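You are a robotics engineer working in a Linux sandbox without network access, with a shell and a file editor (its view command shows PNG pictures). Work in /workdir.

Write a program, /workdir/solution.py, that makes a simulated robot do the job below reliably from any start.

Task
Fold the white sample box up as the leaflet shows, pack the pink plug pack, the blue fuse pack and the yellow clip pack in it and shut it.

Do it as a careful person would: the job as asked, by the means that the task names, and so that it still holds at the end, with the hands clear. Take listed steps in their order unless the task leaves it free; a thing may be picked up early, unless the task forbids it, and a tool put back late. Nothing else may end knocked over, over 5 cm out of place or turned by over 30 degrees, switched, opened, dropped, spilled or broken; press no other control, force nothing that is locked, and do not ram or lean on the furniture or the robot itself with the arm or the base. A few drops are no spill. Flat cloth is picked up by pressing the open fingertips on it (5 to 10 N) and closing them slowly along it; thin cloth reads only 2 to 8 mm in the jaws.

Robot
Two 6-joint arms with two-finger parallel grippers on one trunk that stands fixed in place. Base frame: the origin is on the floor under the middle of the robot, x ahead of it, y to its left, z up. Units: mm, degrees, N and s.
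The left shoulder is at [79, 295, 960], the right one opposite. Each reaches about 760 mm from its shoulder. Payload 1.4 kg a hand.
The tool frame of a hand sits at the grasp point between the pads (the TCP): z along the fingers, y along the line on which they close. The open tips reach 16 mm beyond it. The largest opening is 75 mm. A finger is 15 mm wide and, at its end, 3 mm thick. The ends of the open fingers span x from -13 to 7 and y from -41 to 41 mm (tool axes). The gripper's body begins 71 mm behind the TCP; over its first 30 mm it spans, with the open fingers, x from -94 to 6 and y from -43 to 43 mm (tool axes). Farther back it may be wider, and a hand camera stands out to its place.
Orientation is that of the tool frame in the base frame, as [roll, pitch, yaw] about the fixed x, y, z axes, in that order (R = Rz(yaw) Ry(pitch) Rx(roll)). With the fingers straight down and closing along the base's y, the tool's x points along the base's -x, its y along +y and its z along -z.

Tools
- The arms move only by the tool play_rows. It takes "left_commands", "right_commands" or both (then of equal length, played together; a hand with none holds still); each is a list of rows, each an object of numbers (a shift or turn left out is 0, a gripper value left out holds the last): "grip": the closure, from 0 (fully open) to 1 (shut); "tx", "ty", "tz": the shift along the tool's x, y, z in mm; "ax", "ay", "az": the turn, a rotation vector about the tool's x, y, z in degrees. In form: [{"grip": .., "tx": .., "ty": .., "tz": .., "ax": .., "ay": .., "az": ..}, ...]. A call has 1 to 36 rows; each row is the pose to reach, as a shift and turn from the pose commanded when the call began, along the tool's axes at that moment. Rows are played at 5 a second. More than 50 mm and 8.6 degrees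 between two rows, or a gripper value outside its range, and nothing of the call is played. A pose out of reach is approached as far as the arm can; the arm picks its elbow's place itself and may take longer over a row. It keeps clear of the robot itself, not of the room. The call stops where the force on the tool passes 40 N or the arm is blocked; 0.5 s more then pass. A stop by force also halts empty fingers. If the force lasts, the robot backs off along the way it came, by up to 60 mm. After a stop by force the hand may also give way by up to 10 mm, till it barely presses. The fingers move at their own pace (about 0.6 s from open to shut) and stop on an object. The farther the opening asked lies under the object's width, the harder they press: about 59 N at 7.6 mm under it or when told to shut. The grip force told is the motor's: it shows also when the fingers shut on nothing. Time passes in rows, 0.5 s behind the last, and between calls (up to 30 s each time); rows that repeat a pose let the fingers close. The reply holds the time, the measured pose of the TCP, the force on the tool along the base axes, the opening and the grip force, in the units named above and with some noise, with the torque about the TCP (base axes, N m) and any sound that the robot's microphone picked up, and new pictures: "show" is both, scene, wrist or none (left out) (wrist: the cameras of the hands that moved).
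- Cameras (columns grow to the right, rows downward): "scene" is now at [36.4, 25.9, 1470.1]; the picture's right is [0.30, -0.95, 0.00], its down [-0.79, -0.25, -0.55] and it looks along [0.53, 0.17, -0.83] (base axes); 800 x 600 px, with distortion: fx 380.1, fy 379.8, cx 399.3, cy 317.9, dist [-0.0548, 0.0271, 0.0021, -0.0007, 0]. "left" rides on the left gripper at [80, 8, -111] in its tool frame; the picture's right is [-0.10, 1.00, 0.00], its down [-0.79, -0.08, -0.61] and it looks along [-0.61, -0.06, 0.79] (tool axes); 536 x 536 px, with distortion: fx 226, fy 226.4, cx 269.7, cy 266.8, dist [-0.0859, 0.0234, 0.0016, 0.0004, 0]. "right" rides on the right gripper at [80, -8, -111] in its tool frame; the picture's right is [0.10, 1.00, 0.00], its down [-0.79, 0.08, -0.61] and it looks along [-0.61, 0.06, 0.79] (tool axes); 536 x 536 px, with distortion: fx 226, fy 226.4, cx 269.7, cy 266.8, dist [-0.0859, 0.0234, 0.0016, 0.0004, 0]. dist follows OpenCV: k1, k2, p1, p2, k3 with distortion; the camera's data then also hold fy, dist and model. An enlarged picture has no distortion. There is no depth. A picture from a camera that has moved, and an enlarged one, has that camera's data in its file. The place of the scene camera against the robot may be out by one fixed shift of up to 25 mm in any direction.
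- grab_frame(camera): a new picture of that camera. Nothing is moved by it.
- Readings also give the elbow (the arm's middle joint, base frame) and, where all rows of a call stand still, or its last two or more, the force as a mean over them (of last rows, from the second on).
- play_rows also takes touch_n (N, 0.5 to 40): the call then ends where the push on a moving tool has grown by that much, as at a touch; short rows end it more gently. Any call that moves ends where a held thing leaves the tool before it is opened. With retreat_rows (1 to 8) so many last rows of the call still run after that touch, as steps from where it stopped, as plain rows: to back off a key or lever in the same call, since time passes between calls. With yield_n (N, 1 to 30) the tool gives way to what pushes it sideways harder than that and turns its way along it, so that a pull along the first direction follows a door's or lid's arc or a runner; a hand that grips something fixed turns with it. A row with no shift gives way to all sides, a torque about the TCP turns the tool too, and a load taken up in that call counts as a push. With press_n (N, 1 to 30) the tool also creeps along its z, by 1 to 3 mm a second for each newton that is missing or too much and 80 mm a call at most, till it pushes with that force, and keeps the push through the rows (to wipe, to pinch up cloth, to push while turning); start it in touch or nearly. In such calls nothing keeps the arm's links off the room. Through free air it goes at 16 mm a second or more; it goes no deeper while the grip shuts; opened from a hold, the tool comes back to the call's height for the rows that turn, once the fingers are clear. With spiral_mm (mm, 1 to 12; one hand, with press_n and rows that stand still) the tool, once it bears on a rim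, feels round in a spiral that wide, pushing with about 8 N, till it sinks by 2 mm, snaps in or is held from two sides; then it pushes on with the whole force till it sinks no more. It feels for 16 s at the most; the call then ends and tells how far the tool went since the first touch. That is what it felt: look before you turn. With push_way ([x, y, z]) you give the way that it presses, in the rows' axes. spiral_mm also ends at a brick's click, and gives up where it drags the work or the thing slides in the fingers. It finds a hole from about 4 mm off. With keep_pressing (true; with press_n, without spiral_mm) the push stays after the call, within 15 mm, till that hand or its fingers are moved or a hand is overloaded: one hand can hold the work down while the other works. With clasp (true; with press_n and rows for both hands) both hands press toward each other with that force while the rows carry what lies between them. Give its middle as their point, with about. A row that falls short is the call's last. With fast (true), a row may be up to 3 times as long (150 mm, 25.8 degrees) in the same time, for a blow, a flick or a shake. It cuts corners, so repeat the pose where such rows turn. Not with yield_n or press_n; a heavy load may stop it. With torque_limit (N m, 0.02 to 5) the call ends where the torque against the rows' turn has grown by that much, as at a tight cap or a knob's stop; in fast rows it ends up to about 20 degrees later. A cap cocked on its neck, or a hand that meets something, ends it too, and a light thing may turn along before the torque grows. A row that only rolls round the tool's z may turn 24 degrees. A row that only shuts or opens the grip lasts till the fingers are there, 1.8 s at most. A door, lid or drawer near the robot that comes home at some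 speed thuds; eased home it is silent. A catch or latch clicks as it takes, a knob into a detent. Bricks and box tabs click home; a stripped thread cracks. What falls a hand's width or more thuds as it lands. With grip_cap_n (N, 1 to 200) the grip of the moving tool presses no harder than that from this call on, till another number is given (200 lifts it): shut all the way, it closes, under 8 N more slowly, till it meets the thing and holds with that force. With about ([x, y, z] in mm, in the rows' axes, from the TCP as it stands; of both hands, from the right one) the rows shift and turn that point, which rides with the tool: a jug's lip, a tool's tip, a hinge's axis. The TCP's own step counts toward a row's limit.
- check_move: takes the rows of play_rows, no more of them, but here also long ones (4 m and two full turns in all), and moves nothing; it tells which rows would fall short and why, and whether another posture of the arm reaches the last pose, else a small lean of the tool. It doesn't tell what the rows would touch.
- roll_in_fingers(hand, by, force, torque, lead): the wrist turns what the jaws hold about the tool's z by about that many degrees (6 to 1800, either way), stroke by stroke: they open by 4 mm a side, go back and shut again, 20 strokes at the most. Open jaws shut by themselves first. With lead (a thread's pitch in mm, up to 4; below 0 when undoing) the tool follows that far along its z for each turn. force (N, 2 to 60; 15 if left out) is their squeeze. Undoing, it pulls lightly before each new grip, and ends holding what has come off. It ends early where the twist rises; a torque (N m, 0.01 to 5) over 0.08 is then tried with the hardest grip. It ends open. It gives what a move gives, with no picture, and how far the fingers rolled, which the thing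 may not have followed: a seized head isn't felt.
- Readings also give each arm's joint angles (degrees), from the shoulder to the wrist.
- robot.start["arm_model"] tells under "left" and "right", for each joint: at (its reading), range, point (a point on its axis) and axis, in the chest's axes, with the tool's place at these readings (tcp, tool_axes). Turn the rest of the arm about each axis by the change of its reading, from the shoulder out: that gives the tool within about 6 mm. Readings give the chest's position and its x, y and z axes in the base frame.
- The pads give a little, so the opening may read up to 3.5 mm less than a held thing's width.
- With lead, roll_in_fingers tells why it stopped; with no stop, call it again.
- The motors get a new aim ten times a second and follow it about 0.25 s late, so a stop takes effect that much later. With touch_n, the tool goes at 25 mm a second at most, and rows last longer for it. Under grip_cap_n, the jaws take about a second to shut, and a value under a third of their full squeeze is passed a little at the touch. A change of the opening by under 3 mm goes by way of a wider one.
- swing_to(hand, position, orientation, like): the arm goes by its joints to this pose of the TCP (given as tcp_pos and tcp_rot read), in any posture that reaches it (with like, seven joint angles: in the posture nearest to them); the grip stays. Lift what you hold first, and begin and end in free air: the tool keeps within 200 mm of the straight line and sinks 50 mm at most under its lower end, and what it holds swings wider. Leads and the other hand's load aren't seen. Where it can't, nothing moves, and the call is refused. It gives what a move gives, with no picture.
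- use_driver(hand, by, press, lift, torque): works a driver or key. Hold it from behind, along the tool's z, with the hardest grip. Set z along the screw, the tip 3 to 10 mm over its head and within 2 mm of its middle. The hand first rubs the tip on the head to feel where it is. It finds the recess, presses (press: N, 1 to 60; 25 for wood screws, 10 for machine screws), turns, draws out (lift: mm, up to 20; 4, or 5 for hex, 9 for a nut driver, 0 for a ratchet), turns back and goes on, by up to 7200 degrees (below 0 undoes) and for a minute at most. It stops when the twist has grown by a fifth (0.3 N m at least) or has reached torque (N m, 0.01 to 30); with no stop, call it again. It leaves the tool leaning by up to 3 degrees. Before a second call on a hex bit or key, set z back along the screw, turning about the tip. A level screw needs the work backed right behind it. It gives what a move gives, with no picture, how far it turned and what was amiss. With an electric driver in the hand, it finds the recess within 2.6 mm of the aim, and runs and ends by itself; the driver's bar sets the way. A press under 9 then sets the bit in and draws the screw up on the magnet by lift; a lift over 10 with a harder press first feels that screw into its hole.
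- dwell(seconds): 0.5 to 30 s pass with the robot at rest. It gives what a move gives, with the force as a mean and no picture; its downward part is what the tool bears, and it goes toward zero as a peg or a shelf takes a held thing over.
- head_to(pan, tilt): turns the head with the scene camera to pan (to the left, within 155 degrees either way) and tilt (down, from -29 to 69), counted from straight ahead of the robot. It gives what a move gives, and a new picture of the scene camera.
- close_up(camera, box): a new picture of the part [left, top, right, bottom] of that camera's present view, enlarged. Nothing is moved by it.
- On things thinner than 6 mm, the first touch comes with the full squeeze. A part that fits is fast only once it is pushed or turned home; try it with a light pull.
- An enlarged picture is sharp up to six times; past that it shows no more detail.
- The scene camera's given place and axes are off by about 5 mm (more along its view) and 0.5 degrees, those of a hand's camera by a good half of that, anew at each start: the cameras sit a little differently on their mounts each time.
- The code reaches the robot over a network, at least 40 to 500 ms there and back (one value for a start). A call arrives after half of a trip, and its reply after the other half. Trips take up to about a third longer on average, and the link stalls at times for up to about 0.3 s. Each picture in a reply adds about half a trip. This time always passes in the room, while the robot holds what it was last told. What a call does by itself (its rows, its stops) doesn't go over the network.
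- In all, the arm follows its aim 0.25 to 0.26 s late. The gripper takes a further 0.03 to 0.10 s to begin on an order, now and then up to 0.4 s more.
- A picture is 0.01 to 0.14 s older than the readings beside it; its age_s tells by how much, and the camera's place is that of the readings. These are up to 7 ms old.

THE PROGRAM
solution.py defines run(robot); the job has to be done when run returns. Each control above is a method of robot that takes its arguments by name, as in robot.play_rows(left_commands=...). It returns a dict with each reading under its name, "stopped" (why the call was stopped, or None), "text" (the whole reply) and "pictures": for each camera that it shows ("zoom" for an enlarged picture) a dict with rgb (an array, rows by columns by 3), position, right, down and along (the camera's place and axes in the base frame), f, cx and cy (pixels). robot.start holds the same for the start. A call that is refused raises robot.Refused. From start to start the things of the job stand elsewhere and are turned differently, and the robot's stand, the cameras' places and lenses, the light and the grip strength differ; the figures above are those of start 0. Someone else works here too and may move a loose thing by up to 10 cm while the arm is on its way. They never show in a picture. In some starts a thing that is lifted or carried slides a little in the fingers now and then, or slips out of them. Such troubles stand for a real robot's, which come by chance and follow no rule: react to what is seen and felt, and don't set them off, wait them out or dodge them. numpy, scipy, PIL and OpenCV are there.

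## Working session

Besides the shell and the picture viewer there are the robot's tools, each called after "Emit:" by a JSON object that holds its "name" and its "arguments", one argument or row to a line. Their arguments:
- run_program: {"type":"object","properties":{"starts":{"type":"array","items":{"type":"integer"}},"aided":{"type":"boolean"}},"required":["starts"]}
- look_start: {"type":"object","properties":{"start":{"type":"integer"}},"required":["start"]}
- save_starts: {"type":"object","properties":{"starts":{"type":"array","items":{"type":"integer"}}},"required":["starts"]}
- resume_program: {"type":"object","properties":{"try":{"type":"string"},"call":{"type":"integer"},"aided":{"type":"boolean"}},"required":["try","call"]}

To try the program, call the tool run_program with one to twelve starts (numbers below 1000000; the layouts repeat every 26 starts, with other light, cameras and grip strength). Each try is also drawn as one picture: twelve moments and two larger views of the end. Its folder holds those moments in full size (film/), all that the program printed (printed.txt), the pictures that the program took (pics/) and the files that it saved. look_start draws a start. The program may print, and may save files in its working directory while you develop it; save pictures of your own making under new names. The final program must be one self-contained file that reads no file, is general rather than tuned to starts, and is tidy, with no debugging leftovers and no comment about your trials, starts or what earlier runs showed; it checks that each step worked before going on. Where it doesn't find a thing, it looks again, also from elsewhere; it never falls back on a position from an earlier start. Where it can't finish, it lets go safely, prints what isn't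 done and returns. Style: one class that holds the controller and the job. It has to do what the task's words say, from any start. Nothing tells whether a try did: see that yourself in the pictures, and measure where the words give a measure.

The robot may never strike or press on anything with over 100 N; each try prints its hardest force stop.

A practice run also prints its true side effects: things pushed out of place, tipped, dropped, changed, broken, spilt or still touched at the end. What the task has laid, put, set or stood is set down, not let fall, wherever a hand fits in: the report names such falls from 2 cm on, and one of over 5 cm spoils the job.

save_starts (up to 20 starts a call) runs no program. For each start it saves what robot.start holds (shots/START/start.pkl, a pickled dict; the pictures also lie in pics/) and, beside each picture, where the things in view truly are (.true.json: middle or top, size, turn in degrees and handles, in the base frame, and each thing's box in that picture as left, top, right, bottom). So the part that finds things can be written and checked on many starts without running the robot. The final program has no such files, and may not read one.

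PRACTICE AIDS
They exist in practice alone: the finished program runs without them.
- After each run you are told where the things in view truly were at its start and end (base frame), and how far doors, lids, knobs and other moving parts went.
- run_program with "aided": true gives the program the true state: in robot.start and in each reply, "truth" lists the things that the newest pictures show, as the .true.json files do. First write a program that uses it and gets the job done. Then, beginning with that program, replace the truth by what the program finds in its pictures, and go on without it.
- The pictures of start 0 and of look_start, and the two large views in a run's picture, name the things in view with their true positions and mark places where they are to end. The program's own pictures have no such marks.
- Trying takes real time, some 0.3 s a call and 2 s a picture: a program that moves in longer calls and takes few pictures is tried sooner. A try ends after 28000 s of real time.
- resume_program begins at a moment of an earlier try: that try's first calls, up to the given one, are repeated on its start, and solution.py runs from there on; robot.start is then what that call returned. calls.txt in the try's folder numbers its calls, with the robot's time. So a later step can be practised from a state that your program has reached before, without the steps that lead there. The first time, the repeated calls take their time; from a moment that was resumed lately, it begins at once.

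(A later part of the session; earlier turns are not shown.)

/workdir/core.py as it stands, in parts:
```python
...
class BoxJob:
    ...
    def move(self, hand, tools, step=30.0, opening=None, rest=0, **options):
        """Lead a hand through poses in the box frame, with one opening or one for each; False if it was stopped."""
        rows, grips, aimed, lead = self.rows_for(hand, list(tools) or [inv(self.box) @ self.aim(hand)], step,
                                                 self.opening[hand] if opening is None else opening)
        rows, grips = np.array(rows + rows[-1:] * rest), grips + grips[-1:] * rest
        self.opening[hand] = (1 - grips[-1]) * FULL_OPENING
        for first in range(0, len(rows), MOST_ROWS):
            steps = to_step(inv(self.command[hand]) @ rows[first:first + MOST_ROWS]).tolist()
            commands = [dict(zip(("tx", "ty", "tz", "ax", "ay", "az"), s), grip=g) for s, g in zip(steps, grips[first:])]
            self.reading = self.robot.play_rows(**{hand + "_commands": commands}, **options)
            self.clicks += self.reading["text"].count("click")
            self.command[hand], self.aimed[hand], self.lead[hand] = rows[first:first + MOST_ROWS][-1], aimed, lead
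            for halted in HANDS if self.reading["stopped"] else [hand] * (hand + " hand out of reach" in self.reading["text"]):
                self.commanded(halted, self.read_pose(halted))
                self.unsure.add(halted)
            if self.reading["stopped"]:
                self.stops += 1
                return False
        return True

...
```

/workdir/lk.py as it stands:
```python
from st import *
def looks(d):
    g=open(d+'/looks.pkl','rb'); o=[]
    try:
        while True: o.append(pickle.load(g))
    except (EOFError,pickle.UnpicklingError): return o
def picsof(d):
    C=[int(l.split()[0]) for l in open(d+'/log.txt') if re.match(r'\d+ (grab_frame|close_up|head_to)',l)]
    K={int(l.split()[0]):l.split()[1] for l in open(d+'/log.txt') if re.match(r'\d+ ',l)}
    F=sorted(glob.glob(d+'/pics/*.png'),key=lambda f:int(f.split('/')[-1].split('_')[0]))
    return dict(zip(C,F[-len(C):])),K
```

```bash
cd /workdir; sed -n '/^229 /,$p' runs/081_start49/log.txt | grep -v "close_up\|follow\|grab_frame\|] \[\] $" | sed 's/play_rows//' | cut -c1-260; cat > /tmp/e.py <<'E'
from lk import *
d='runs/081_start49'; L=looks(d); P,K=picsof(d); ims=[]
for l in L:
    if l['n'] in (227,249,283,314): ims.append(np.vstack([cv2.resize(cv2.imread(P[v[1][0]]),(480,360)) for v in (l['views'][0],l['views'][-1])]))
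cv2.imwrite('/tmp/s.png',np.hstack(ims))
E
PYTHONPATH=$PYTHONPATH:. python3 /tmp/e.py
```

```text
# 229   glance 0.81 [-0.6 -1.6 -0.1]
# 230     l [-5.3 19.8 36.4] F [ 4. -0. 16.] w53  
# 232     r [   7.1 -106.9   44.7] F [-2. -2.  1.] w0  
# 233     r [  6.8 -95.7  52.5] F [-1. -1. -0.] w10  
# 234     r [  6.8 -85.9  55.9] F [-0. -3. -1.] w18  
# 235     r [  6.3 -71.5  57.8] F [-1. -4.  1.] w24  
#   off [-3.9  0.4  2.1]
# 236     r [  6.  -68.1  59. ] F [ 1. -2.  2.] w24  
# 237     r [  5.7 -66.2  57.6] F [-1. -5.  3.] w24  
# 238     r [  5.4 -64.8  56. ] F [ 0. -5.  6.] w24  
# 239     r [  4.8 -62.8  54.5] F [-0. -7.  7.] w24  
# 240     r [  4.5 -61.2  51.9] F [ 1. -5.  8.] w24  
# 241     r [  4.2 -58.4  44.8] F [-0. -2.  9.] w24  
242  675.2 [([-0.4, -0.8, 0.6], 53.0), ([-0.3, -0.5, 1.6], 24.1)] ['stopped in row 4 (right hand): the arm was blocked (hand on something outside); the commanded pose is now the measured one'] stopped in row 4 (right hand): the arm was blocked (hand on somethi
# 242     r [  7.1 -51.1  37.6] F [-0. -1.  2.] w24  
# 242   ASTRAY Astray the arms were stopped
# 249   glance 0.72 [0.4 1.4 0.4]
# 249 LOOK t690/804/90 0.78 0.72 c0.31 [-19.4  11.4   0.6] front=55 rim=30 
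#   way front ('right', 'front', 1) 32
#   press 2
# 250     l [ 0.3 29.9 62.8] F [0. 0. 0.] w71  
# 251   glance 0.52 [-0.3 -2.  -0.2]
# 252     l [-5.4 21.7 35.9] F [ 3.  1. 18.] w52  
# 254     r [   6.5 -117.4   29.1] F [ 0. -1.  1.] w20  
# 255     r [  6.  -95.3  39.4] F [-1. -2.  1.] w20  
# 256     r [  5.9 -81.8  45.6] F [-1. -4.  2.] w20  
# 257     r [  6.3 -67.2  51.8] F [-1. -2. -1.] w20  
# 258     r [  6.  -54.9  52.7] F [-1. -3.  0.] w30  
# 259     r [  6.2 -54.9  52.3] F [-0. -2.  1.] w30  
# 260     r [  5.9 -56.2  50.7] F [ 1. -1.  1.] w30  
# 261     r [  5.4 -50.1  50.5] F [-1. -4. -2.] w30  
# 262     r [  6.1 -49.2  47.7] F [-0. -4.  2.] w23  
# 263     r [  5.8 -50.3  45. ] F [-1. -5.  6.] w23  
#   off [-4.4 -0.2  2.7]
# 268     r [  5.7 -48.3  51.4] F [-1. -5.  1.] w23  
# 271     r [  6.4 -41.7  49. ] F [-1. -3. 10.] w18  
# 272     r [  9.5 -43.1  48.8] F [-2. -0. 12.] w20  
# 273     r [ 10.3 -43.8  48.9] F [-3.  1. 13.] w20  
# 274     r [ 10.1 -43.6  48.5] F [-3. -0. 15.] w20  
# 275     r [  9.4 -43.3  47.5] F [-3. -1. 16.] w20  
# 276     r [  9.  -42.9  47. ] F [-4. -2. 18.] w20  
# 276   ASTRAY Astray something was in the right hand's way
# 283   glance 0.59 [-0.3  0.3 -0.1]
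# 283   glance 0.56 [-0.4  1.  -0.1]
# 283   glance 0.58 [-0.3  0.3 -0.1]
# 283 LOOK t789/939/121 0.49 0.53 0.59 c0.43 [-20.1  13.5   1.7] front=51 rim=36 
#   way front ('right', 'front', 1) 32
#   press 2
# 284     l [-0.4 28.4 62.2] F [ 1. -0.  1.] w72  
# 285   glance 0.51 [-0.3 -4.4 -2. ]
# 286     l [-7.  19.3 36.2] F [ 4.  0. 17.] w53  
# 288     r [   6.5 -117.6   30.8] F [-2. -2.  2.] w20  
# 289     r [  7.3 -93.2  40.8] F [-1. -2.  0.] w20  
# 290     r [  6.8 -81.6  45.5] F [ 0. -1.  0.] w20  
# 291     r [  6.5 -65.9  51.3] F [-0. -1. -1.] w20  
# 292     r [  5.2 -56.6  51.4] F [-2. -4.  0.] w30  
# 293     r [  5.2 -49.8  52. ] F [-1. -6. -1.] w30  
# 294     r [  6.2 -48.8  48.2] F [-1. -5.  2.] w22  
# 295     r [  5.7 -50.   46.1] F [ 1. -2.  5.] w22  
#   off [-4.7 -0.2  3.8]
# 299     r [  5.4 -29.9  62.7] F [-0. -2.  1.] w22  
# 302     r [ -0.6 -25.3  30. ] F [0. 0. 3.] w17  
# 303     r [  1.1 -30.9  18.8] F [0. 4. 4.] w20  
# 304     r [  3.3 -30.2  17. ] F [-2.  6.  5.] w20  
# 305     r [  4.  -29.6  15.7] F [-3.  2.  5.] w20  
# 306     r [  5.5 -28.3  14.2] F [-4.  3.  6.] w20  
# 307     r [  5.6 -28.3  14.1] F [-3.  3.  6.] w20  
# 307   ASTRAY Astray something was in the right hand's way
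# 314   glance 0.60 [-1.1  1.1 -0.1]
# 314   glance 0.56 [-0.9  2.3 -0.1]
# 314   glance 0.58 [-1.1  1.1 -0.1]
# 314 LOOK t903/1097/151 0.54 0.55 0.6 c0.39 [-20.5  15.5   3.1] front=53 rim=48 
#   way front ('right', 'front', 1) 32
#   press 2
# 315     l [-0.4 28.8 62.4] F [-1.  0. -0.] w72  
# 316   glance 0.65 [ 0.  -1.6 -0.5]
# 317     l [-6.6 21.4 35.9] F [ 2. -0. 15.] w52  
# 319     r [   6.  -116.6   29.6] F [-1. -0.  1.] w20  
# 320     r [  5.6 -92.5  40.6] F [-1. -2.  0.] w20  
# 321     r [  6.7 -80.3  47.1] F [-3. -3.  1.] w20  
# 322     r [  6.5 -69.8  47.8] F [-1. -3.  0.] w20  
# 323     r [  6.1 -56.7  51.8] F [-2. -3.  0.] w31  
# 324     r [  6.1 -56.3  51.8] F [ 1. -2.  1.] w31  
# 325     r [  5.9 -56.8  51.7] F [-1. -3.  1.] w31  
# 326     r [  4.9 -49.4  49.6] F [-2. -6. -1.] w31  
# 327     r [  5.4 -49.8  45.7] F [-1. -5.  1.] w23  
# 328     r [  4.3 -52.   41. ] F [-0. -4.  6.] w19  
#   off [-2.7 -1.6 -1.3]
330  964.7 [([-0.8, -0.3, -0.3], 43.9), ([0.1, 0.8, 0.3], 22.1)] ['stopped in row 3 (right hand): the held thing left the tool; the commanded pose is now the measured one'] stopped in row 3 (right hand): the held thing left the tool; the commanded pose is now 
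# 330   ASTRAY Astray the left hand was stopped
335  979.1 [([0.2, 0.3, 0.0], 56.1), ([-1.6, 0.1, -0.3], 21.8)] ['heard: thud', 'stopped in row 20 (right hand): the held thing left the tool; the commanded pose is now the measured one'] stopped in row 20 (right hand): the held thing left the tool; the comman
336 swing_to 980.0 [([-0.3, 0.4, 0.6], 56.1), ([-2.7, -0.1, -1.2], 21.8)] ['heard: thud'] 
# 340   glance 0.12 [-32.5   6.1 -10.3]
# 340   glance 0.12 [-30.8   1.3  -9.6]
# 340   glance 0.14 [-33.6 -10.  -10.6]
# 341   glance 0.16 [-45.7 108.8 -13.9]
# 341   glance 0.16 [ -23.4 -101.8    7.3]
# 341   glance 0.15 [-44.2 108.5 -13.4]
# 342   glance 0.16 [ -3.9   2.6 -11.8]
# 342   glance 0.17 [ -3.9   2.6 -11.8]
# 342   glance 0.16 [ -3.8   2.6 -11.7]
# FRONT FAILED the box was lost from sight
```

View /tmp/s.png

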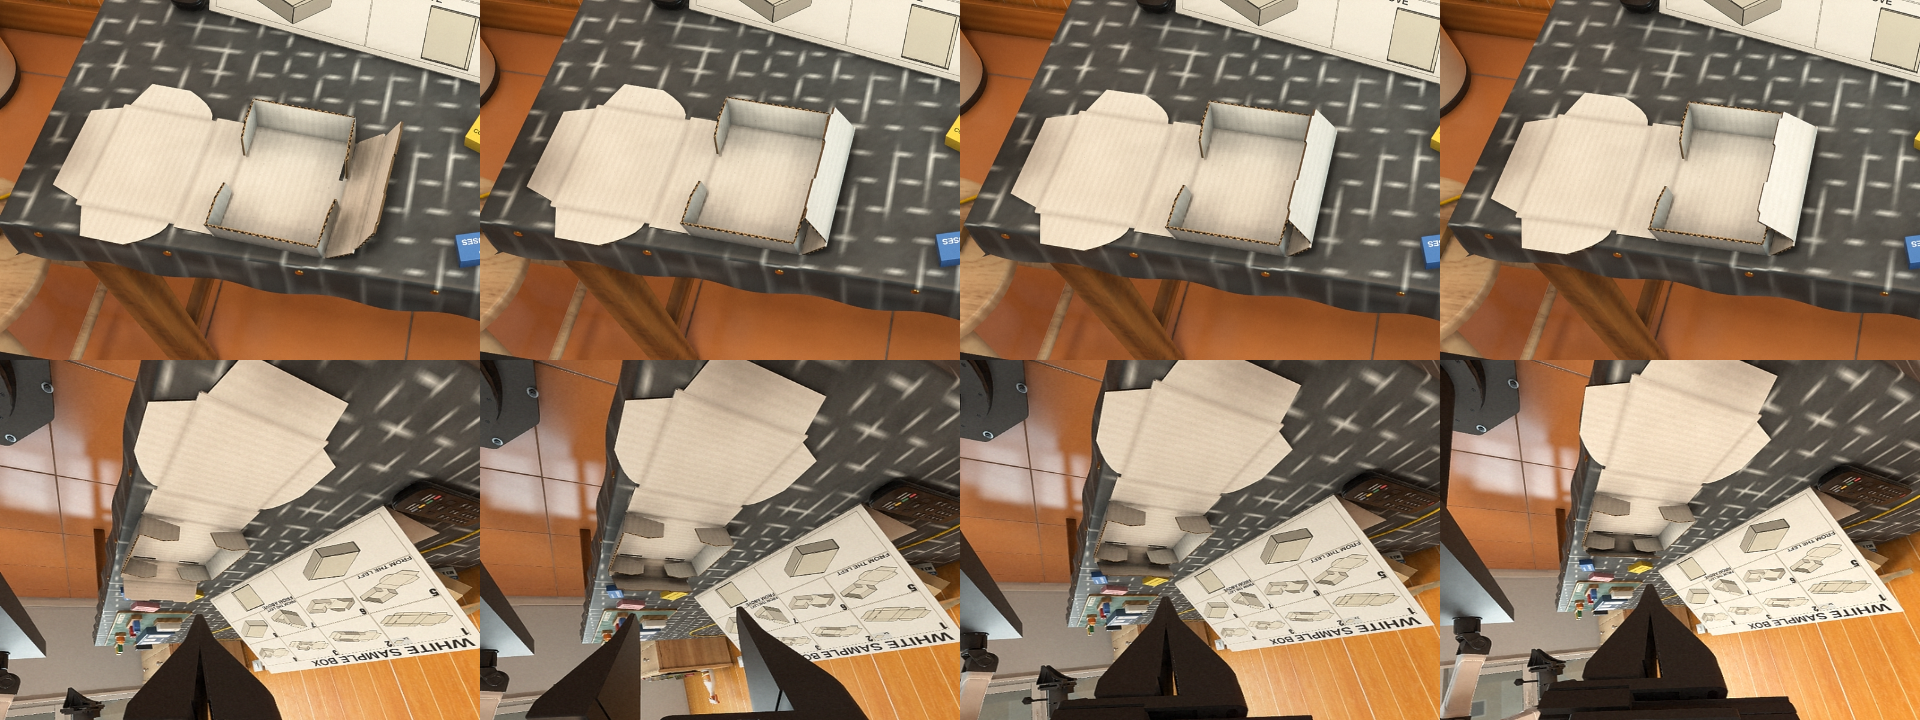

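```bash
cd /workdir; cat > /tmp/e.py <<'E'
import glob,re
for f in sorted(glob.glob('runs/07[5-9]_*/log.txt')+glob.glob('runs/081_*/log.txt')):
    L=open(f).read().split('\n'); inroll=False; ctx=''; out=[]
    for i,l in enumerate(L):
        if 'press 2' in l: inroll=True; out.append('\n     R')
        if inroll:
            if 'follow' in l: ctx=re.sub(r'\s+',' ',l[l.index('['):]); 
            if '-18.3' in l and 'follow' in l or ('follow' in l and '-14.   22.    3.5' in l): out.append('FORK')
            m=re.search(r"stopped in row (\d+) \((\w+) hand\): ([a-z ]+)",l)
            if m: out.append('<%s %s:%s@%s>'%(l.split()[0],m[2][0],m[3][4:16],ctx))
            if 'ASTRAY' in l: out.append('AST:'+l.split('Astray')[-1][:22])
            if 'LOOK' in l: inroll=False; out.append('=>'+l.split(']')[-1].strip()[:40])
    if len(out)>2: print(f[5:-8],' '.join(out))
E
python3 /tmp/e.py
```

```text
075_start26 
     R => 
     R <388 r:held thing l@[-16.5 6. 0. 20. 1. 4. ]> =>front=89 rim=113 FBE=84/77 NBE=100/78 
     R => 
     R =>front=88 rim=82 FBE=84/90
075_start28 
     R => 
     R =>front=90 rim=66
075_start29 
     R => 
     R => 
     R =>front=91 rim=63
075_start30 
     R => 
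     R <388 r:held thing l@[-13. 25. 0. 18. 0. 0.]> =>front=46 rim=56 
     R =>front=47 rim=56 
     R <582 r:held thing l@[-13. 25. 0. 18. 0. 0.]> =>front=50 rim=52 
     R =>
075_start32 
     R => 
     R => 
     R =>front=89 rim=84
075_start33 
     R => 
     R =>front=58 rim=51 
     R =>front=90 rim=84 
     R =>front=90 rim=66
075_start34 
     R => 
     R => 
     R <433 r:held thing l@[-16.5 6. 0. 20. 1. 4. ]> =>front=54 rim=59 
     R =>
075_start35 
     R => 
     R =>front=91 rim=84 
     R => 
     R =>front=91 rim=60 
     R =>front=91 rim=84
076_start52 
     R <307 r:held thing l@[-13. 22. 0. 18. 0. 0.]> =>front=90 rim=84
076_start54 
     R <320 r:held thing l@[-24.7 6. 0. 28.2 1. 4. ]> <338 r:held thing l@[-13. 22. 0. 18. 0. 0.]> =>front=90 rim=65
076_start55 
     R <303 r:held thing l@[-24.7 6. 0. 28.2 1. 4. ]> =>front=90 rim=66
076_start56 
     R <295 r:held thing l@[-24.7 6. 0. 28.2 1. 4. ]> <299 r:held thing l@[-24.7 6. 0. 28.2 1. 4. ]> <307 r:held thing l@[-24.7 6. 0. 28.2 1. 4. ]> =>front=91 rim=81
076_start57 
     R AST: something was in the  =>front=46 rim=16 
     R <304 r:held thing l@[-24.7 6. 0. 28.2 1. 4. ]> <310 r:held thing l@[-24.7 6. 0. 28.2 1. 4. ]> <314 r:held thing l@[-24.7 6. 0. 28.2 1. 4. ]> <318 r:held thing l@[-24.7 6. 0. 28.2 1. 4. ]> <322 r:held thing l@[-24.7 6. 0. 28.2 1. 4. ]> =>front=91 rim=92
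076_start58 
     R AST: something was in the  =>front=53 rim=14 
     R => 
     R => 
     R => 
     R => 
     R => 
     R => 
     R =>
076_start59 
     R <302 r:held thing l@[-24.7 6. 0. 28.2 1. 4. ]> <306 r:held thing l@[-24.7 6. 0. 28.2 1. 4. ]> <310 r:held thing l@[-24.7 6. 0. 28.2 1. 4. ]> <314 r:held thing l@[-24.7 6. 0. 28.2 1. 4. ]> =>front=90 rim=84
076_start60 
     R <282 r:held thing l@[-24.7 6. 0. 28.2 1. 4. ]> AST: something was in the  =>front=50 rim=52 
     R FORK <357 r:held thing l@[-16.5 6. 0. 20. 1. 4. ]> <362 r:held thing l@[-16.5 6. 0. 20. 1. 4. ]> <378 r:held thing l@[-16.5 6. 0. 20. 1. 4. ]> =>front=4 rim=60 
     R => 
     R => 
     R FORK =>front=0 rim=56 
     R FORK =>front=-1 rim=56 
     R FORK =>front=8 rim=52 
     R FORK =>front=12 rim=48
076_start64 
     R => 
     R => 
     R => 
     R FORK <543 r:held thing l@[-16.5 6. 0. 20. 1. 4. ]> =>front=91 rim=74
077_start30 
     R <319 r:held thing l@[-24.7 6. 0. 28.2 1. 4. ]> <323 r:held thing l@[-24.7 6. 0. 28.2 1. 4. ]> <327 r:held thing l@[-24.7 6. 0. 28.2 1. 4. ]> <331 r:held thing l@[-24.7 6. 0. 28.2 1. 4. ]> <335 r:held thing l@[-24.7 6. 0. 28.2 1. 4. ]> <353 r:held thing l@[-13. 22. 0. 18. 0. 0.]> =>front=90 rim=90
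077_start60 
     R <308 r:held thing l@[-24.7 6. 0. 28.2 1. 4. ]> <314 r:held thing l@[-24.7 6. 0. 28.2 1. 4. ]> =>front=91 rim=51
077_start78 
     R <337 r:held thing l@[-24.7 6. 0. 28.2 1. 4. ]> <345 r:held thing l@[-24.7 6. 0. 28.2 1. 4. ]> <364 r:held thing l@[-13. 22. 0. 18. 0. 0.]> =>front=90 rim=87
077_start80 
     R <376 r:held thing l@[-24.7 6. 0. 28.2 1. 4. ]> <380 r:held thing l@[-24.7 6. 0. 28.2 1. 4. ]> <382 l:arm was bloc@[-24.7 6. 0. 28.2 1. 4. ]> AST: the arms were stopped <385 r:held thing l@[-24.7 6. 0. 28.2 1. 4. ]> =>front=54 rim=84 
     R =>
077_start83 
     R <298 r:held thing l@[-24.7 6. 0. 28.2 1. 4. ]> <304 r:held thing l@[-24.7 6. 0. 28.2 1. 4. ]> =>front=52 rim=54 
     R FORK <395 r:held thing l@[-16.5 6. 0. 20. 1. 4. ]> =>front=53 rim=54 
     R FORK <484 r:held thing l@[-16.5 6. 0. 20. 1. 4. ]> <488 r:held thing l@[-16.5 6. 0. 20. 1. 4. ]> =>front=53 rim=54 
     R FORK <594 r:held thing l@[-13. 22. 0. 18. 0. 0.]> =>front=52 rim=54 
     R FORK <668 r:held thing l@[-16.5 6. 0. 20. 1. 4. ]> <686 r:held thing l@[-13. 22. 0. 18. 0. 0.]> =>front=53 rim=53 
     R FORK =>front=53 rim=53 
     R FORK <843 r:held thing l@[-16.5 6. 0. 20. 1. 4. ]> <861 r:held thing l@[-13. 22. 0. 18. 0. 0.]> =>front=53 rim=53 
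     R FORK <935 r:held thing l@[-16.5 6. 0. 20. 1. 4. ]> <953 r:held thing l@[-13. 22. 0. 18. 0. 0.]> =>front=52 rim=54
077_start84 
     R <418 r:held thing l@[-24.7 6. 0. 28.2 1. 4. ]> <422 r:held thing l@[-24.7 6. 0. 28.2 1. 4. ]> <440 r:held thing l@[-13. 22. 0. 18. 0. 0.]> =>front=91 rim=89
077_start85 
     R <405 r:held thing l@[-24.7 6. 0. 28.2 1. 4. ]> =>front=91 rim=74
077_start87 
     R <340 r:held thing l@[-24.7 6. 0. 28.2 1. 4. ]> =>front=91 rim=45
077_start89 
     R <343 r:held thing l@[-24.7 6. 0. 28.2 1. 4. ]> <363 r:held thing l@[-13. 22. 0. 18. 0. 0.]> =>front=90 rim=92
078_start104 
     R <356 r:held thing l@[-13. 22. 0. 18. 0. 0.]> =>front=90 rim=90
078_start106 
     R <400 r:held thing l@[-24.7 6. 0. 28.2 1. 4. ]> <402 r:held thing l@[-24.7 6. 0. 28.2 1. 4. ]> <406 r:held thing l@[-24.7 6. 0. 28.2 1. 4. ]> <410 r:held thing l@[-24.7 6. 0. 28.2 1. 4. ]> <414 r:held thing l@[-24.7 6. 0. 28.2 1. 4. ]> <416 l:arm was bloc@[-24.7 6. 0. 28.2 1. 4. ]> AST: the arms were stopped <419 r:held thing l@[-24.7 6. 0. 28.2 1. 4. ]> =>front=54 rim=38 
     R => 
     R =>
078_start107 
     R <306 r:held thing l@[-24.7 6. 0. 28.2 1. 4. ]> <324 r:held thing l@[-13. 22. 0. 18. 0. 0.]> =>front=57 rim=62 
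     R => 
     R => 
     R => 
     R FORK <591 r:held thing l@[-16.5 6. 0. 20. 1. 4. ]> =>front=57 rim=62 
     R =>
078_start110 
     R <325 r:held thing l@[-13. 22. 0. 18. 0. 0.]> =>front=90 rim=85
078_start115 
     R <316 r:arm was bloc@[-12.2 44. -22. 24. 2.2 9.8]> AST: the arms were stopped =>front=53 rim=30 
     R FORK =>front=54 rim=63 
     R =>
078_start83 
     R =>front=53 rim=53 
     R FORK <393 r:held thing l@[-16.5 6. 0. 20. 1. 4. ]> =>front=54 rim=53 
     R FORK =>front=54 rim=54 
     R FORK <569 r:held thing l@[-16.5 6. 0. 20. 1. 4. ]> <587 r:held thing l@[-13. 22. 0. 18. 0. 0.]> =>front=53 rim=53 
     R FORK <661 r:held thing l@[-16.5 6. 0. 20. 1. 4. ]> <679 r:held thing l@[-13. 22. 0. 18. 0. 0.]> =>front=54 rim=54 
     R FORK <773 r:held thing l@[-13. 22. 0. 18. 0. 0.]> =>front=52 rim=56 
     R FORK <841 r:held thing l@[-16.5 6. 0. 20. 1. 4. ]> AST: something was in the  <860 r:held thing l@[-16.5 6. 0. 20. 1. 4. ]> =>front=50 rim=57 
     R FORK <911 r:held thing l@[-16.5 6. 0. 20. 1. 4. ]> =>front=54 rim=63 FS=88/81 NS=72/79
079_start107 
     R AST: something was in the  =>front=53 rim=12 
     R FORK AST: something was in the  =>front=57 rim=28 
     R => 
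     R =>
079_start130 
     R <323 r:held thing l@[-24.7 6. 0. 28.2 1. 4. ]> <343 r:held thing l@[-13. 22. 0. 18. 0. 0.]> =>front=90 rim=85
079_start133 
     R <340 r:held thing l@[-24.7 6. 0. 28.2 1. 4. ]> <360 r:held thing l@[-13. 22. 0. 18. 0. 0.]> =>front=90 rim=81
079_start136 
     R <365 r:held thing l@[-24.7 6. 0. 28.2 1. 4. ]> <385 r:held thing l@[-13. 22. 0. 18. 0. 0.]> =>front=91 rim=74
079_start139 
     R AST: something was in the  =>front=54 rim=8 
     R FORK AST: something was in the  =>front=48 rim=32 
     R FORK =>front=58 rim=49 
     R FORK <576 r:held thing l@[-16.5 6. 0. 20. 1. 4. ]> <594 r:held thing l@[-13. 22. 0. 18. 0. 0.]> =>front=90 rim=88
079_start141 
     R =>front=54 rim=57 
     R FORK <444 r:held thing l@[-16.5 6. 0. 20. 1. 4. ]> <452 r:held thing l@[-13. 22. 0. 18. 0. 0.]> =>front=90 rim=90
079_start83 
     R <287 r:arm was bloc@[-12.2 42.6 -22. 24. 2.2 11.3]> <291 r:arm was bloc@[-12.2 42.6 -22. 24. 2.2 11.3]> <295 r:arm was bloc@[-12.2 42.6 -22. 24. 2.2 11.3]> <299 r:arm was bloc@[-12.2 42.6 -22. 24. 2.2 11.3]> <303 r:arm was bloc@[-12. 46.1 -22. 24. 2.2 12.8]> <307 r:arm was bloc@[-12. 46.1 -22. 24. 2.2 12.8]> AST: the front wall's end  =>front=31 rim=32 FBE=96/88 NBE=86/76 
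     R FORK =>front=90 rim=90
081_start165 
     R <263 r:held thing l@[-24.7 6. 0. 28.2 1. 4. ]> <266 r:held thing l@[-24.7 6. 0. 28.2 1. 4. ]> =>front=90 rim=79
081_start25 
     R <244 r:held thing l@[-24.7 6. 0. 28.2 1. 4. ]> =>front=90 rim=91
081_start41 
     R => 
     R => 
     R => 
     R =>
081_start43 
     R <313 r:held thing l@[-13. 22. 0. 18. 0. 0.]> =>front=90 rim=87
081_start48 
     R <252 r:held thing l@[-24.7 6. 0. 28.2 1. 4. ]> <254 r:held thing l@[-24.7 6. 0. 28.2 1. 4. ]> <256 r:held thing l@[-24.7 6. 0. 28.2 1. 4. ]> =>front=91 rim=87
081_start49 
     R <242 r:arm was bloc@[-12.1 45.4 -22. 24. 2.2 11.3]> AST: the arms were stopped =>front=55 rim=30 
     R FORK AST: something was in the  =>front=51 rim=36 
     R FORK AST: something was in the  =>front=53 rim=48 
     R FORK <330 r:held thing l@[-18.3 41.3 -14. 22. 3.5 6. ]> AST: the left hand was sto <335 r:held thing l@[-18.3 41.3 -14. 22. 3.5 6. ]>
081_start50 
     R <272 r:held thing l@[-24.7 6. 0. 28.2 1. 4. ]> AST: something was in the  =>front=90 rim=86
```

```bash
cd /workdir; cat > fr.py <<'E'
# compact trace of the roll attempts
import sys,re
for run in sys.argv[1:]:
    on=False; print('==',run)
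    for l in open(f'runs/{run}/log.txt'):
        if 'press 2' in l: on=True; print('R',end=' ')
        if not on: continue
        m=re.match(r'# (\d+) +r \[ *(\S+) +(\S+) +([^\] ]+) *\] F \[ *(\S+) +(\S+) +([^\] ]+)\] w(\d+)(.*)',l)
        if m:
            t='%.0f,%.0f/%.0f,%.0f'%(-float(m[3]),float(m[4]),-float(m[6]),float(m[7]))
            a=dict(re.findall(r'(\w+)=(-?\d+)',m[9])); t+='[%s+%s]'%(a['rim'],a['inner']) if 'rim' in a and 'inner' in a else ''
            if t!=last: print(t,end=' ')
            last=t
        elif 'follow' in l: print('|',end=''); last=0
        elif 'stopped' in l and 'ASTRAY' not in l: print('!',end='')
        if 'click' in l: print('CLICK',end=' ')
        if 'glance' in l and 'R' : pass
        if 'ASTRAY' in l: print('ASTRAY',end=' ')
        if 'LOOK' in l:
            print('LOOK',re.sub(r'\s+',' ',l[l.index('['):]),end=' ')
            if 'rim=' in l: on=False; print()
E
python3 fr.py 081_start41 079_start107 079_start139 081_start25 081_start50
```

```text
== 081_start41
R LOOK [-82. -24.2 -1.2]  |104,44/0,-0 94,49/0,-0 84,54/1,-1 71,56/2,-0 |67,53/4,2 |70,47/4,2 |68,47/6,4 |68,46/6,5 |67,45/6,9 |66,45/8,12 |66,44/7,13 |65,44/9,16 |66,43/8,20 |66,43/9,21 |66,43/8,21 |69,45/4,11 |67,48/6,2 66,44/7,13 64,44/8,16 63,44/9,19 64,50/7,17 64,49/6,18 64,49/4,18 62,48/6,13 62,48/6,14 ASTRAY LOOK [-81.7 -22.7 -1. ] front=47 rim=32  
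R LOOK [-81.9 -22.1 -1. ]  |117,27/1,-1 92,38/-1,1 80,42/2,0 69,45/2,-1 51,50/2,0 52,50/1,-0 54,50/1,0 54,51/0,1 46,50/4,0 49,49/4,3 50,46/3,9 |46,50/4,3 46,46/3,12 51,33/-0,10 !51,27/-1,11 !51,25/-0,0 !51,25/-1,-1 !50,22/0,-1 |51,21/0,2 53,21/0,3 52,21/-0,2 53,26/-1,-0 53,26/-2,-0 54,27/-4,-0 54,27/-2,-1 |54,27/-0,0 54,23/-1,17 54,22/-1,20 54,22/-1,21 |52,22/1,19 54,25/0,4 51,24/0,1 52,64/1,-1 LOOK [-81.3 -18.9 -0.1] front=58 rim=49  
R LOOK [-82. -18.9 -0.2]  |115,30/1,-1 92,34/1,1 78,42/1,-1 71,45/1,-1 57,48/2,0 46,47/3,1 48,41/2,1 49,38/2,5 |47,36/4,-1 !48,36/-1,2 !48,33/3,8 !48,29/2,6 !47,27/-0,-1 46,16/0,6 50,15/-1,8 50,14/-1,9 50,13/-1,10 |48,15/0,0 54,16/-0,3 55,15/0,0 57,22/1,-0 57,24/-1,0 |55,24/-1,-0 54,20/-1,17 54,19/-1,20 55,19/-2,22 |54,20/-1,19 55,22/0,2 52,26/0,0 46,64/-0,-1 LOOK [-76.8 -13.5 1.5] front=56 rim=62  
R LOOK [-65.9 -12.3 1.4]  |116,30/-0,0 92,35/2,-1 79,42/1,-1 69,44/0,0 54,48/3,-0 54,48/1,-0 55,52/0,1 56,51/0,2 47,46/4,0 48,38/3,2 50,24/1,3 |47,20/4,-3 48,6/3,3 52,4/1,6 53,3/-1,8 53,4/-1,7 54,4/-1,5 54,4/-1,4 |!52,5/-1,2 54,5/-0,2 58,6/-0,2 57,9/-0,0 58,21/-0,-0 58,22/1,0 |58,22/-1,0 CLICK 58,16/-1,16 57,15/-1,16 58,10/-0,16 |57,10/-1,17 58,13/-0,-0 56,16/0,0 49,64/1,-1 |55,59/1,-1 57,63/1,-0 57,63/0,1 57,61/-0,2 57,54/0,1 58,49/-0,4 55,46/0,15 56,46/-0,17 57,61/-0,-0 LOOK [-72. -11.2 0.9] front=91 rim=76  
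== 079_start107
R |106,43/-0,0[12+2] 107,43/1,-1[12+2] 105,45/-0,-0[12+2] 94,52/0,-1[12+2] 83,57/1,0[12+2] 71,60/2,0[12+2] |65,58/3,0[20+4] |67,53/3,4[21+5] |68,49/5,3[19+3] |68,47/6,7[19+2] |68,46/4,11[19+2] |68,46/5,14[19+2] |68,45/5,15[20+2] |69,44/4,18[20+2] |70,43/5,18[20+2] |70,43/5,16[20+2] |70,43/4,18[20+2] |70,43/3,17[20+2] |68,46/6,12[20+2] |66,50/6,1[19+2] 66,46/7,14[23+2] 64,44/8,18[26+2] 63,45/9,19[27+2] 65,51/7,18[32+2] 65,51/6,20[33+2] 65,51/7,20[33+2] 64,50/7,22[36+2] 64,50/6,23[40+2] ASTRAY LOOK [-23.3 27.4 3.4] front=53 rim=12  
R |116,30/0,1[20+2] 95,32/1,0[20+2] 82,40/1,-0[20+2] 68,46/2,-1[20+2] 63,47/3,-2[29+3] 61,47/3,0[30+4] 54,53/5,-1[36+6] 49,54/5,4[48+8] 48,50/2,7[62+8] |39,55/3,2[63+6] 34,48/2,11[82+6] 39,47/-1,14[84+4] 48,46/-0,14[95+5] 48,46/-0,15[95+5] 48,46/-0,16[96+5] 49,45/0,18[97+5] ASTRAY LOOK [-21.4 34.7 8.3] front=57 rim=28  
R LOOK [-21.5 35. 8.2]  |117,31/1,-1[56+2] 95,32/1,-0[56+2] 81,42/2,-0[56+2] 68,46/2,1[56+2] 53,51/4,-1[57+2] 54,50/1,2[57+2] 55,51/1,0[57+2] 56,51/0,0[57+2] 46,51/4,-0[66+2] 48,49/4,5[73+10] 48,40/2,6[95+10] |45,44/4,0[93+7] 46,40/3,11[99+15] 50,26/0,9[98+54] 52,20/-1,6[98+60] 52,18/-2,9[98+60] 52,18/-1,10[98+60] 52,17/-1,11[98+60] |49,19/1,1[91+70] 51,20/1,2[83+80] 52,20/-1,2[84+80] 54,25/-1,-1[86+75] 54,25/-2,-2[86+75] 54,26/-4,-2[86+75] |53,25/0,-0[86+77] 54,20/-1,17[86+78] 54,19/-1,18[86+78] 54,18/-1,18[86+78] |52,18/2,19[80+86] 54,23/1,3[78+90] 50,25/0,2[74+71] 49,65/0,-0[58+51] LOOK [-23.6 36.2 9. ] front=55 rim=56  
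R LOOK [-23.3 36.2 9. ]  |116,30/-0,-0[58+51] 93,34/1,-0[58+51] 81,42/1,1[58+51] 67,46/1,-1[58+51] 55,49/3,-1[58+51] 55,49/1,-1[58+51] 56,49/2,0[58+51] 56,50/2,1[58+51] 46,49/4,-1[58+51] 47,42/3,1[64+55] 48,36/2,5[68+63] |46,33/4,-0[75+66] !50,32/0,1[81+75] 46,20/3,6[87+75] 49,4/-0,5[82+82] 50,4/-1,8[82+82] 50,4/-1,6[82+82] 51,4/-1,5[82+82] 51,4/-1,3[82+82] |!52,6/-1,0[70+108] 54,11/-0,-0[70+108] 55,11/-0,-0[74+106] 55,11/0,-0[76+102] 58,20/-1,-1[77+102] 58,27/0,-1[77+102] |55,27/-0,0[78+102] CLICK 55,20/-1,15[81+100] 55,17/-1,16[81+100] 55,14/-2,15[81+100] |54,14/1,17[81+100] 55,18/-1,3[81+100] 54,18/0,-0[80+98] 48,66/-0,-1[80+98] |56,61/-0,-1[80+98] 56,62/-1,-1[80+98] 55,61/-1,-0[80+98] 57,60/-1,-1[80+98] 57,56/-1,-0[80+98] 57,52/-0,-0[80+98] 56,55/1,-1[80+98] 56,50/-1,4[80+98] 56,46/-0,14[80+98] 57,45/-0,16[80+98] 55,67/1,-0[81+98] LOOK [-26.1 39.5 9.4] front=90 rim=75  
== 079_start139
R |105,42/-0,-0[13+2] 104,46/-0,0[13+2] 96,52/2,-0[13+2] 85,55/1,-1[13+2] 69,60/1,1[15+2] |67,55/3,2[20+3] |70,48/3,2[17+2] |69,47/5,8[18+2] |68,46/4,8[18+2] |68,45/6,12[18+2] |68,44/6,11[18+2] |69,43/5,15[19+2] |69,42/5,18[20+2] |70,42/4,19[20+2] |70,41/4,19[20+2] |70,41/4,20[20+2] |70,41/4,20[20+2] |68,45/5,12[20+2] |66,49/6,2[20+2] 65,44/7,13[23+2] 64,43/7,17[25+2] 63,44/8,18[27+2] 64,50/7,17[30+2] 65,50/5,19[30+2] 65,50/5,20[31+2] 65,50/5,22[31+2] 64,49/5,23[31+2] ASTRAY LOOK [-89.4 -13.7 -1.8] front=54 rim=8  
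R |117,29/-0,-2[14+2] 94,33/1,0[14+2] 81,40/0,-1[14+2] 69,43/2,-1[14+2] 65,44/5,1[21+2] 63,47/5,-1[22+2] 60,50/6,0[23+3] 58,51/4,1[25+5] 55,54/6,2[28+6] 51,55/5,4[39+9] 47,48/2,8[67+9] |38,52/3,2[69+5] 37,46/1,12[81+7] 42,46/-1,13[82+6] 43,46/-3,15[82+6] 43,45/-3,15[82+5] 43,45/-2,16[82+5] 43,45/-2,18[82+5] ASTRAY LOOK [-85.5 -6.9 4. ] front=48 rim=32  
R |116,26/0,0[48+2] 115,28/-1,0[48+2] 93,37/1,-0[48+2] 80,43/1,0[48+2] 67,48/3,-1[49+2] 51,51/3,0[51+2] 52,50/0,0[51+2] 53,50/0,-1[51+2] 54,50/0,1[52+2] 46,50/5,0[65+4] 47,50/3,4[69+8] 48,46/3,8[73+14] |45,46/4,1[84+7] 46,40/3,11[98+12] 49,21/0,9[98+56] 52,19/-1,9[98+56] 52,18/-2,10[98+56] 52,18/-2,11[98+56] 51,16/-1,12[98+57] |50,20/0,2[96+63] 52,20/1,2[89+73] 51,20/-0,3[88+74] 54,26/-1,0[91+68] |54,26/0,-0[91+70] 53,19/-0,16[91+70] 53,17/-2,19[91+70] 54,16/-2,19[90+70] |50,17/1,17[85+79] 54,22/1,2[83+82] 49,22/0,1[80+63] 48,66/0,-1[58+45] LOOK [-86.3 -5.7 3.9] front=58 rim=49  
R |116,28/1,-0[58+45] 93,35/0,1[58+45] 80,42/1,-0[59+45] 69,45/0,-1[58+45] 54,48/3,-0[58+45] 55,51/1,-1[58+45] 55,50/1,0[58+45] 56,49/-0,-1[58+45] 46,45/4,-1[58+45] 47,40/3,2[67+54] 48,36/1,5[69+60] |46,33/4,-2[79+60] !51,33/-2,1[82+61] 46,20/3,6[90+70] 49,6/0,5[86+77] 50,5/-0,7[86+78] 51,4/-1,6[85+78] 51,5/-1,4[85+78] 51,5/-1,4[85+79] |!50,6/0,0[78+90] 56,6/-1,0[70+108] 56,6/-1,0[74+106] 57,10/0,-0[76+102] 58,18/-0,0[77+102] 58,24/0,0[77+102] |56,22/-1,0[78+102] CLICK 55,8/-1,12[82+98] 56,0/-1,15[83+98] 56,0/-2,16[83+98] |55,1/-1,14[83+98] 56,6/-1,0[83+98] 57,9/-0,-0[82+97] 50,66/-1,-0[82+97] |58,59/1,0[82+97] 57,62/-0,-1[82+97] 57,61/1,0[82+97] 57,52/-0,-0[82+97] 57,49/-0,4[82+97] 56,45/0,13[82+97] 55,43/-0,19[82+97] 58,63/-0,0[82+97] LOOK [-88.1 -2.3 4.4] front=90 rim=88  
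== 081_start25
R |107,43/0,0 96,49/1,-0 85,54/1,0 70,56/3,1 |68,56/5,0 |65,56/4,4 |64,54/4,4 |62,52/6,7 |61,49/6,10 |52,36/2,8 |52,34/1,7 |50,33/2,-3 !52,28/1,0 53,26/-1,4 56,14/-2,5 54,6/-1,5 52,4/-1,6 52,4/-0,6 52,4/-1,4 52,5/-0,3 |54,6/0,-0 59,6/1,0 57,6/0,-1 56,18/0,-1 57,21/2,-2 57,23/-1,-1 |57,23/1,0 59,19/1,16 59,16/1,18 59,13/1,19 |CLICK 59,10/-1,16 59,12/5,1 57,12/-1,-0 56,63/-1,0 |57,60/3,-0 60,61/2,1 59,61/2,0 58,62/-0,0 58,54/0,1 56,49/3,2 58,46/-0,13 58,45/0,18 58,61/2,-0 LOOK [-69.5 7.9 -10.7] front=90 rim=91  
== 081_start50
R |104,46/1,0 95,50/2,-1 85,54/3,1 72,56/2,0 |69,56/5,1 |67,56/5,2 |65,55/4,4 |64,54/5,6 |60,50/9,5 |59,46/4,8 |58,40/2,10 |58,40/4,11 |49,43/1,-0 !51,33/-1,5 52,33/0,5 53,27/-2,7 53,23/-0,7 53,5/-0,4 52,2/0,2 52,2/-0,2 52,2/0,2 52,2/0,1 |52,4/-1,0 57,4/-2,-0 59,4/-1,-0 61,17/-1,-1 61,18/-1,0 61,24/3,1 61,25/2,0 |57,21/-2,0 CLICK 59,9/-2,12 60,-0/-2,20 60,-2/-1,22 |59,1/-0,12 57,4/-5,-0 61,9/-1,-0 80,51/-4,-0 |77,49/-5,-0 72,53/-3,-0 72,59/2,-0 72,59/1,0 ASTRAY LOOK [-91.8 -86.7 -18.1] front=90 rim=86  
```

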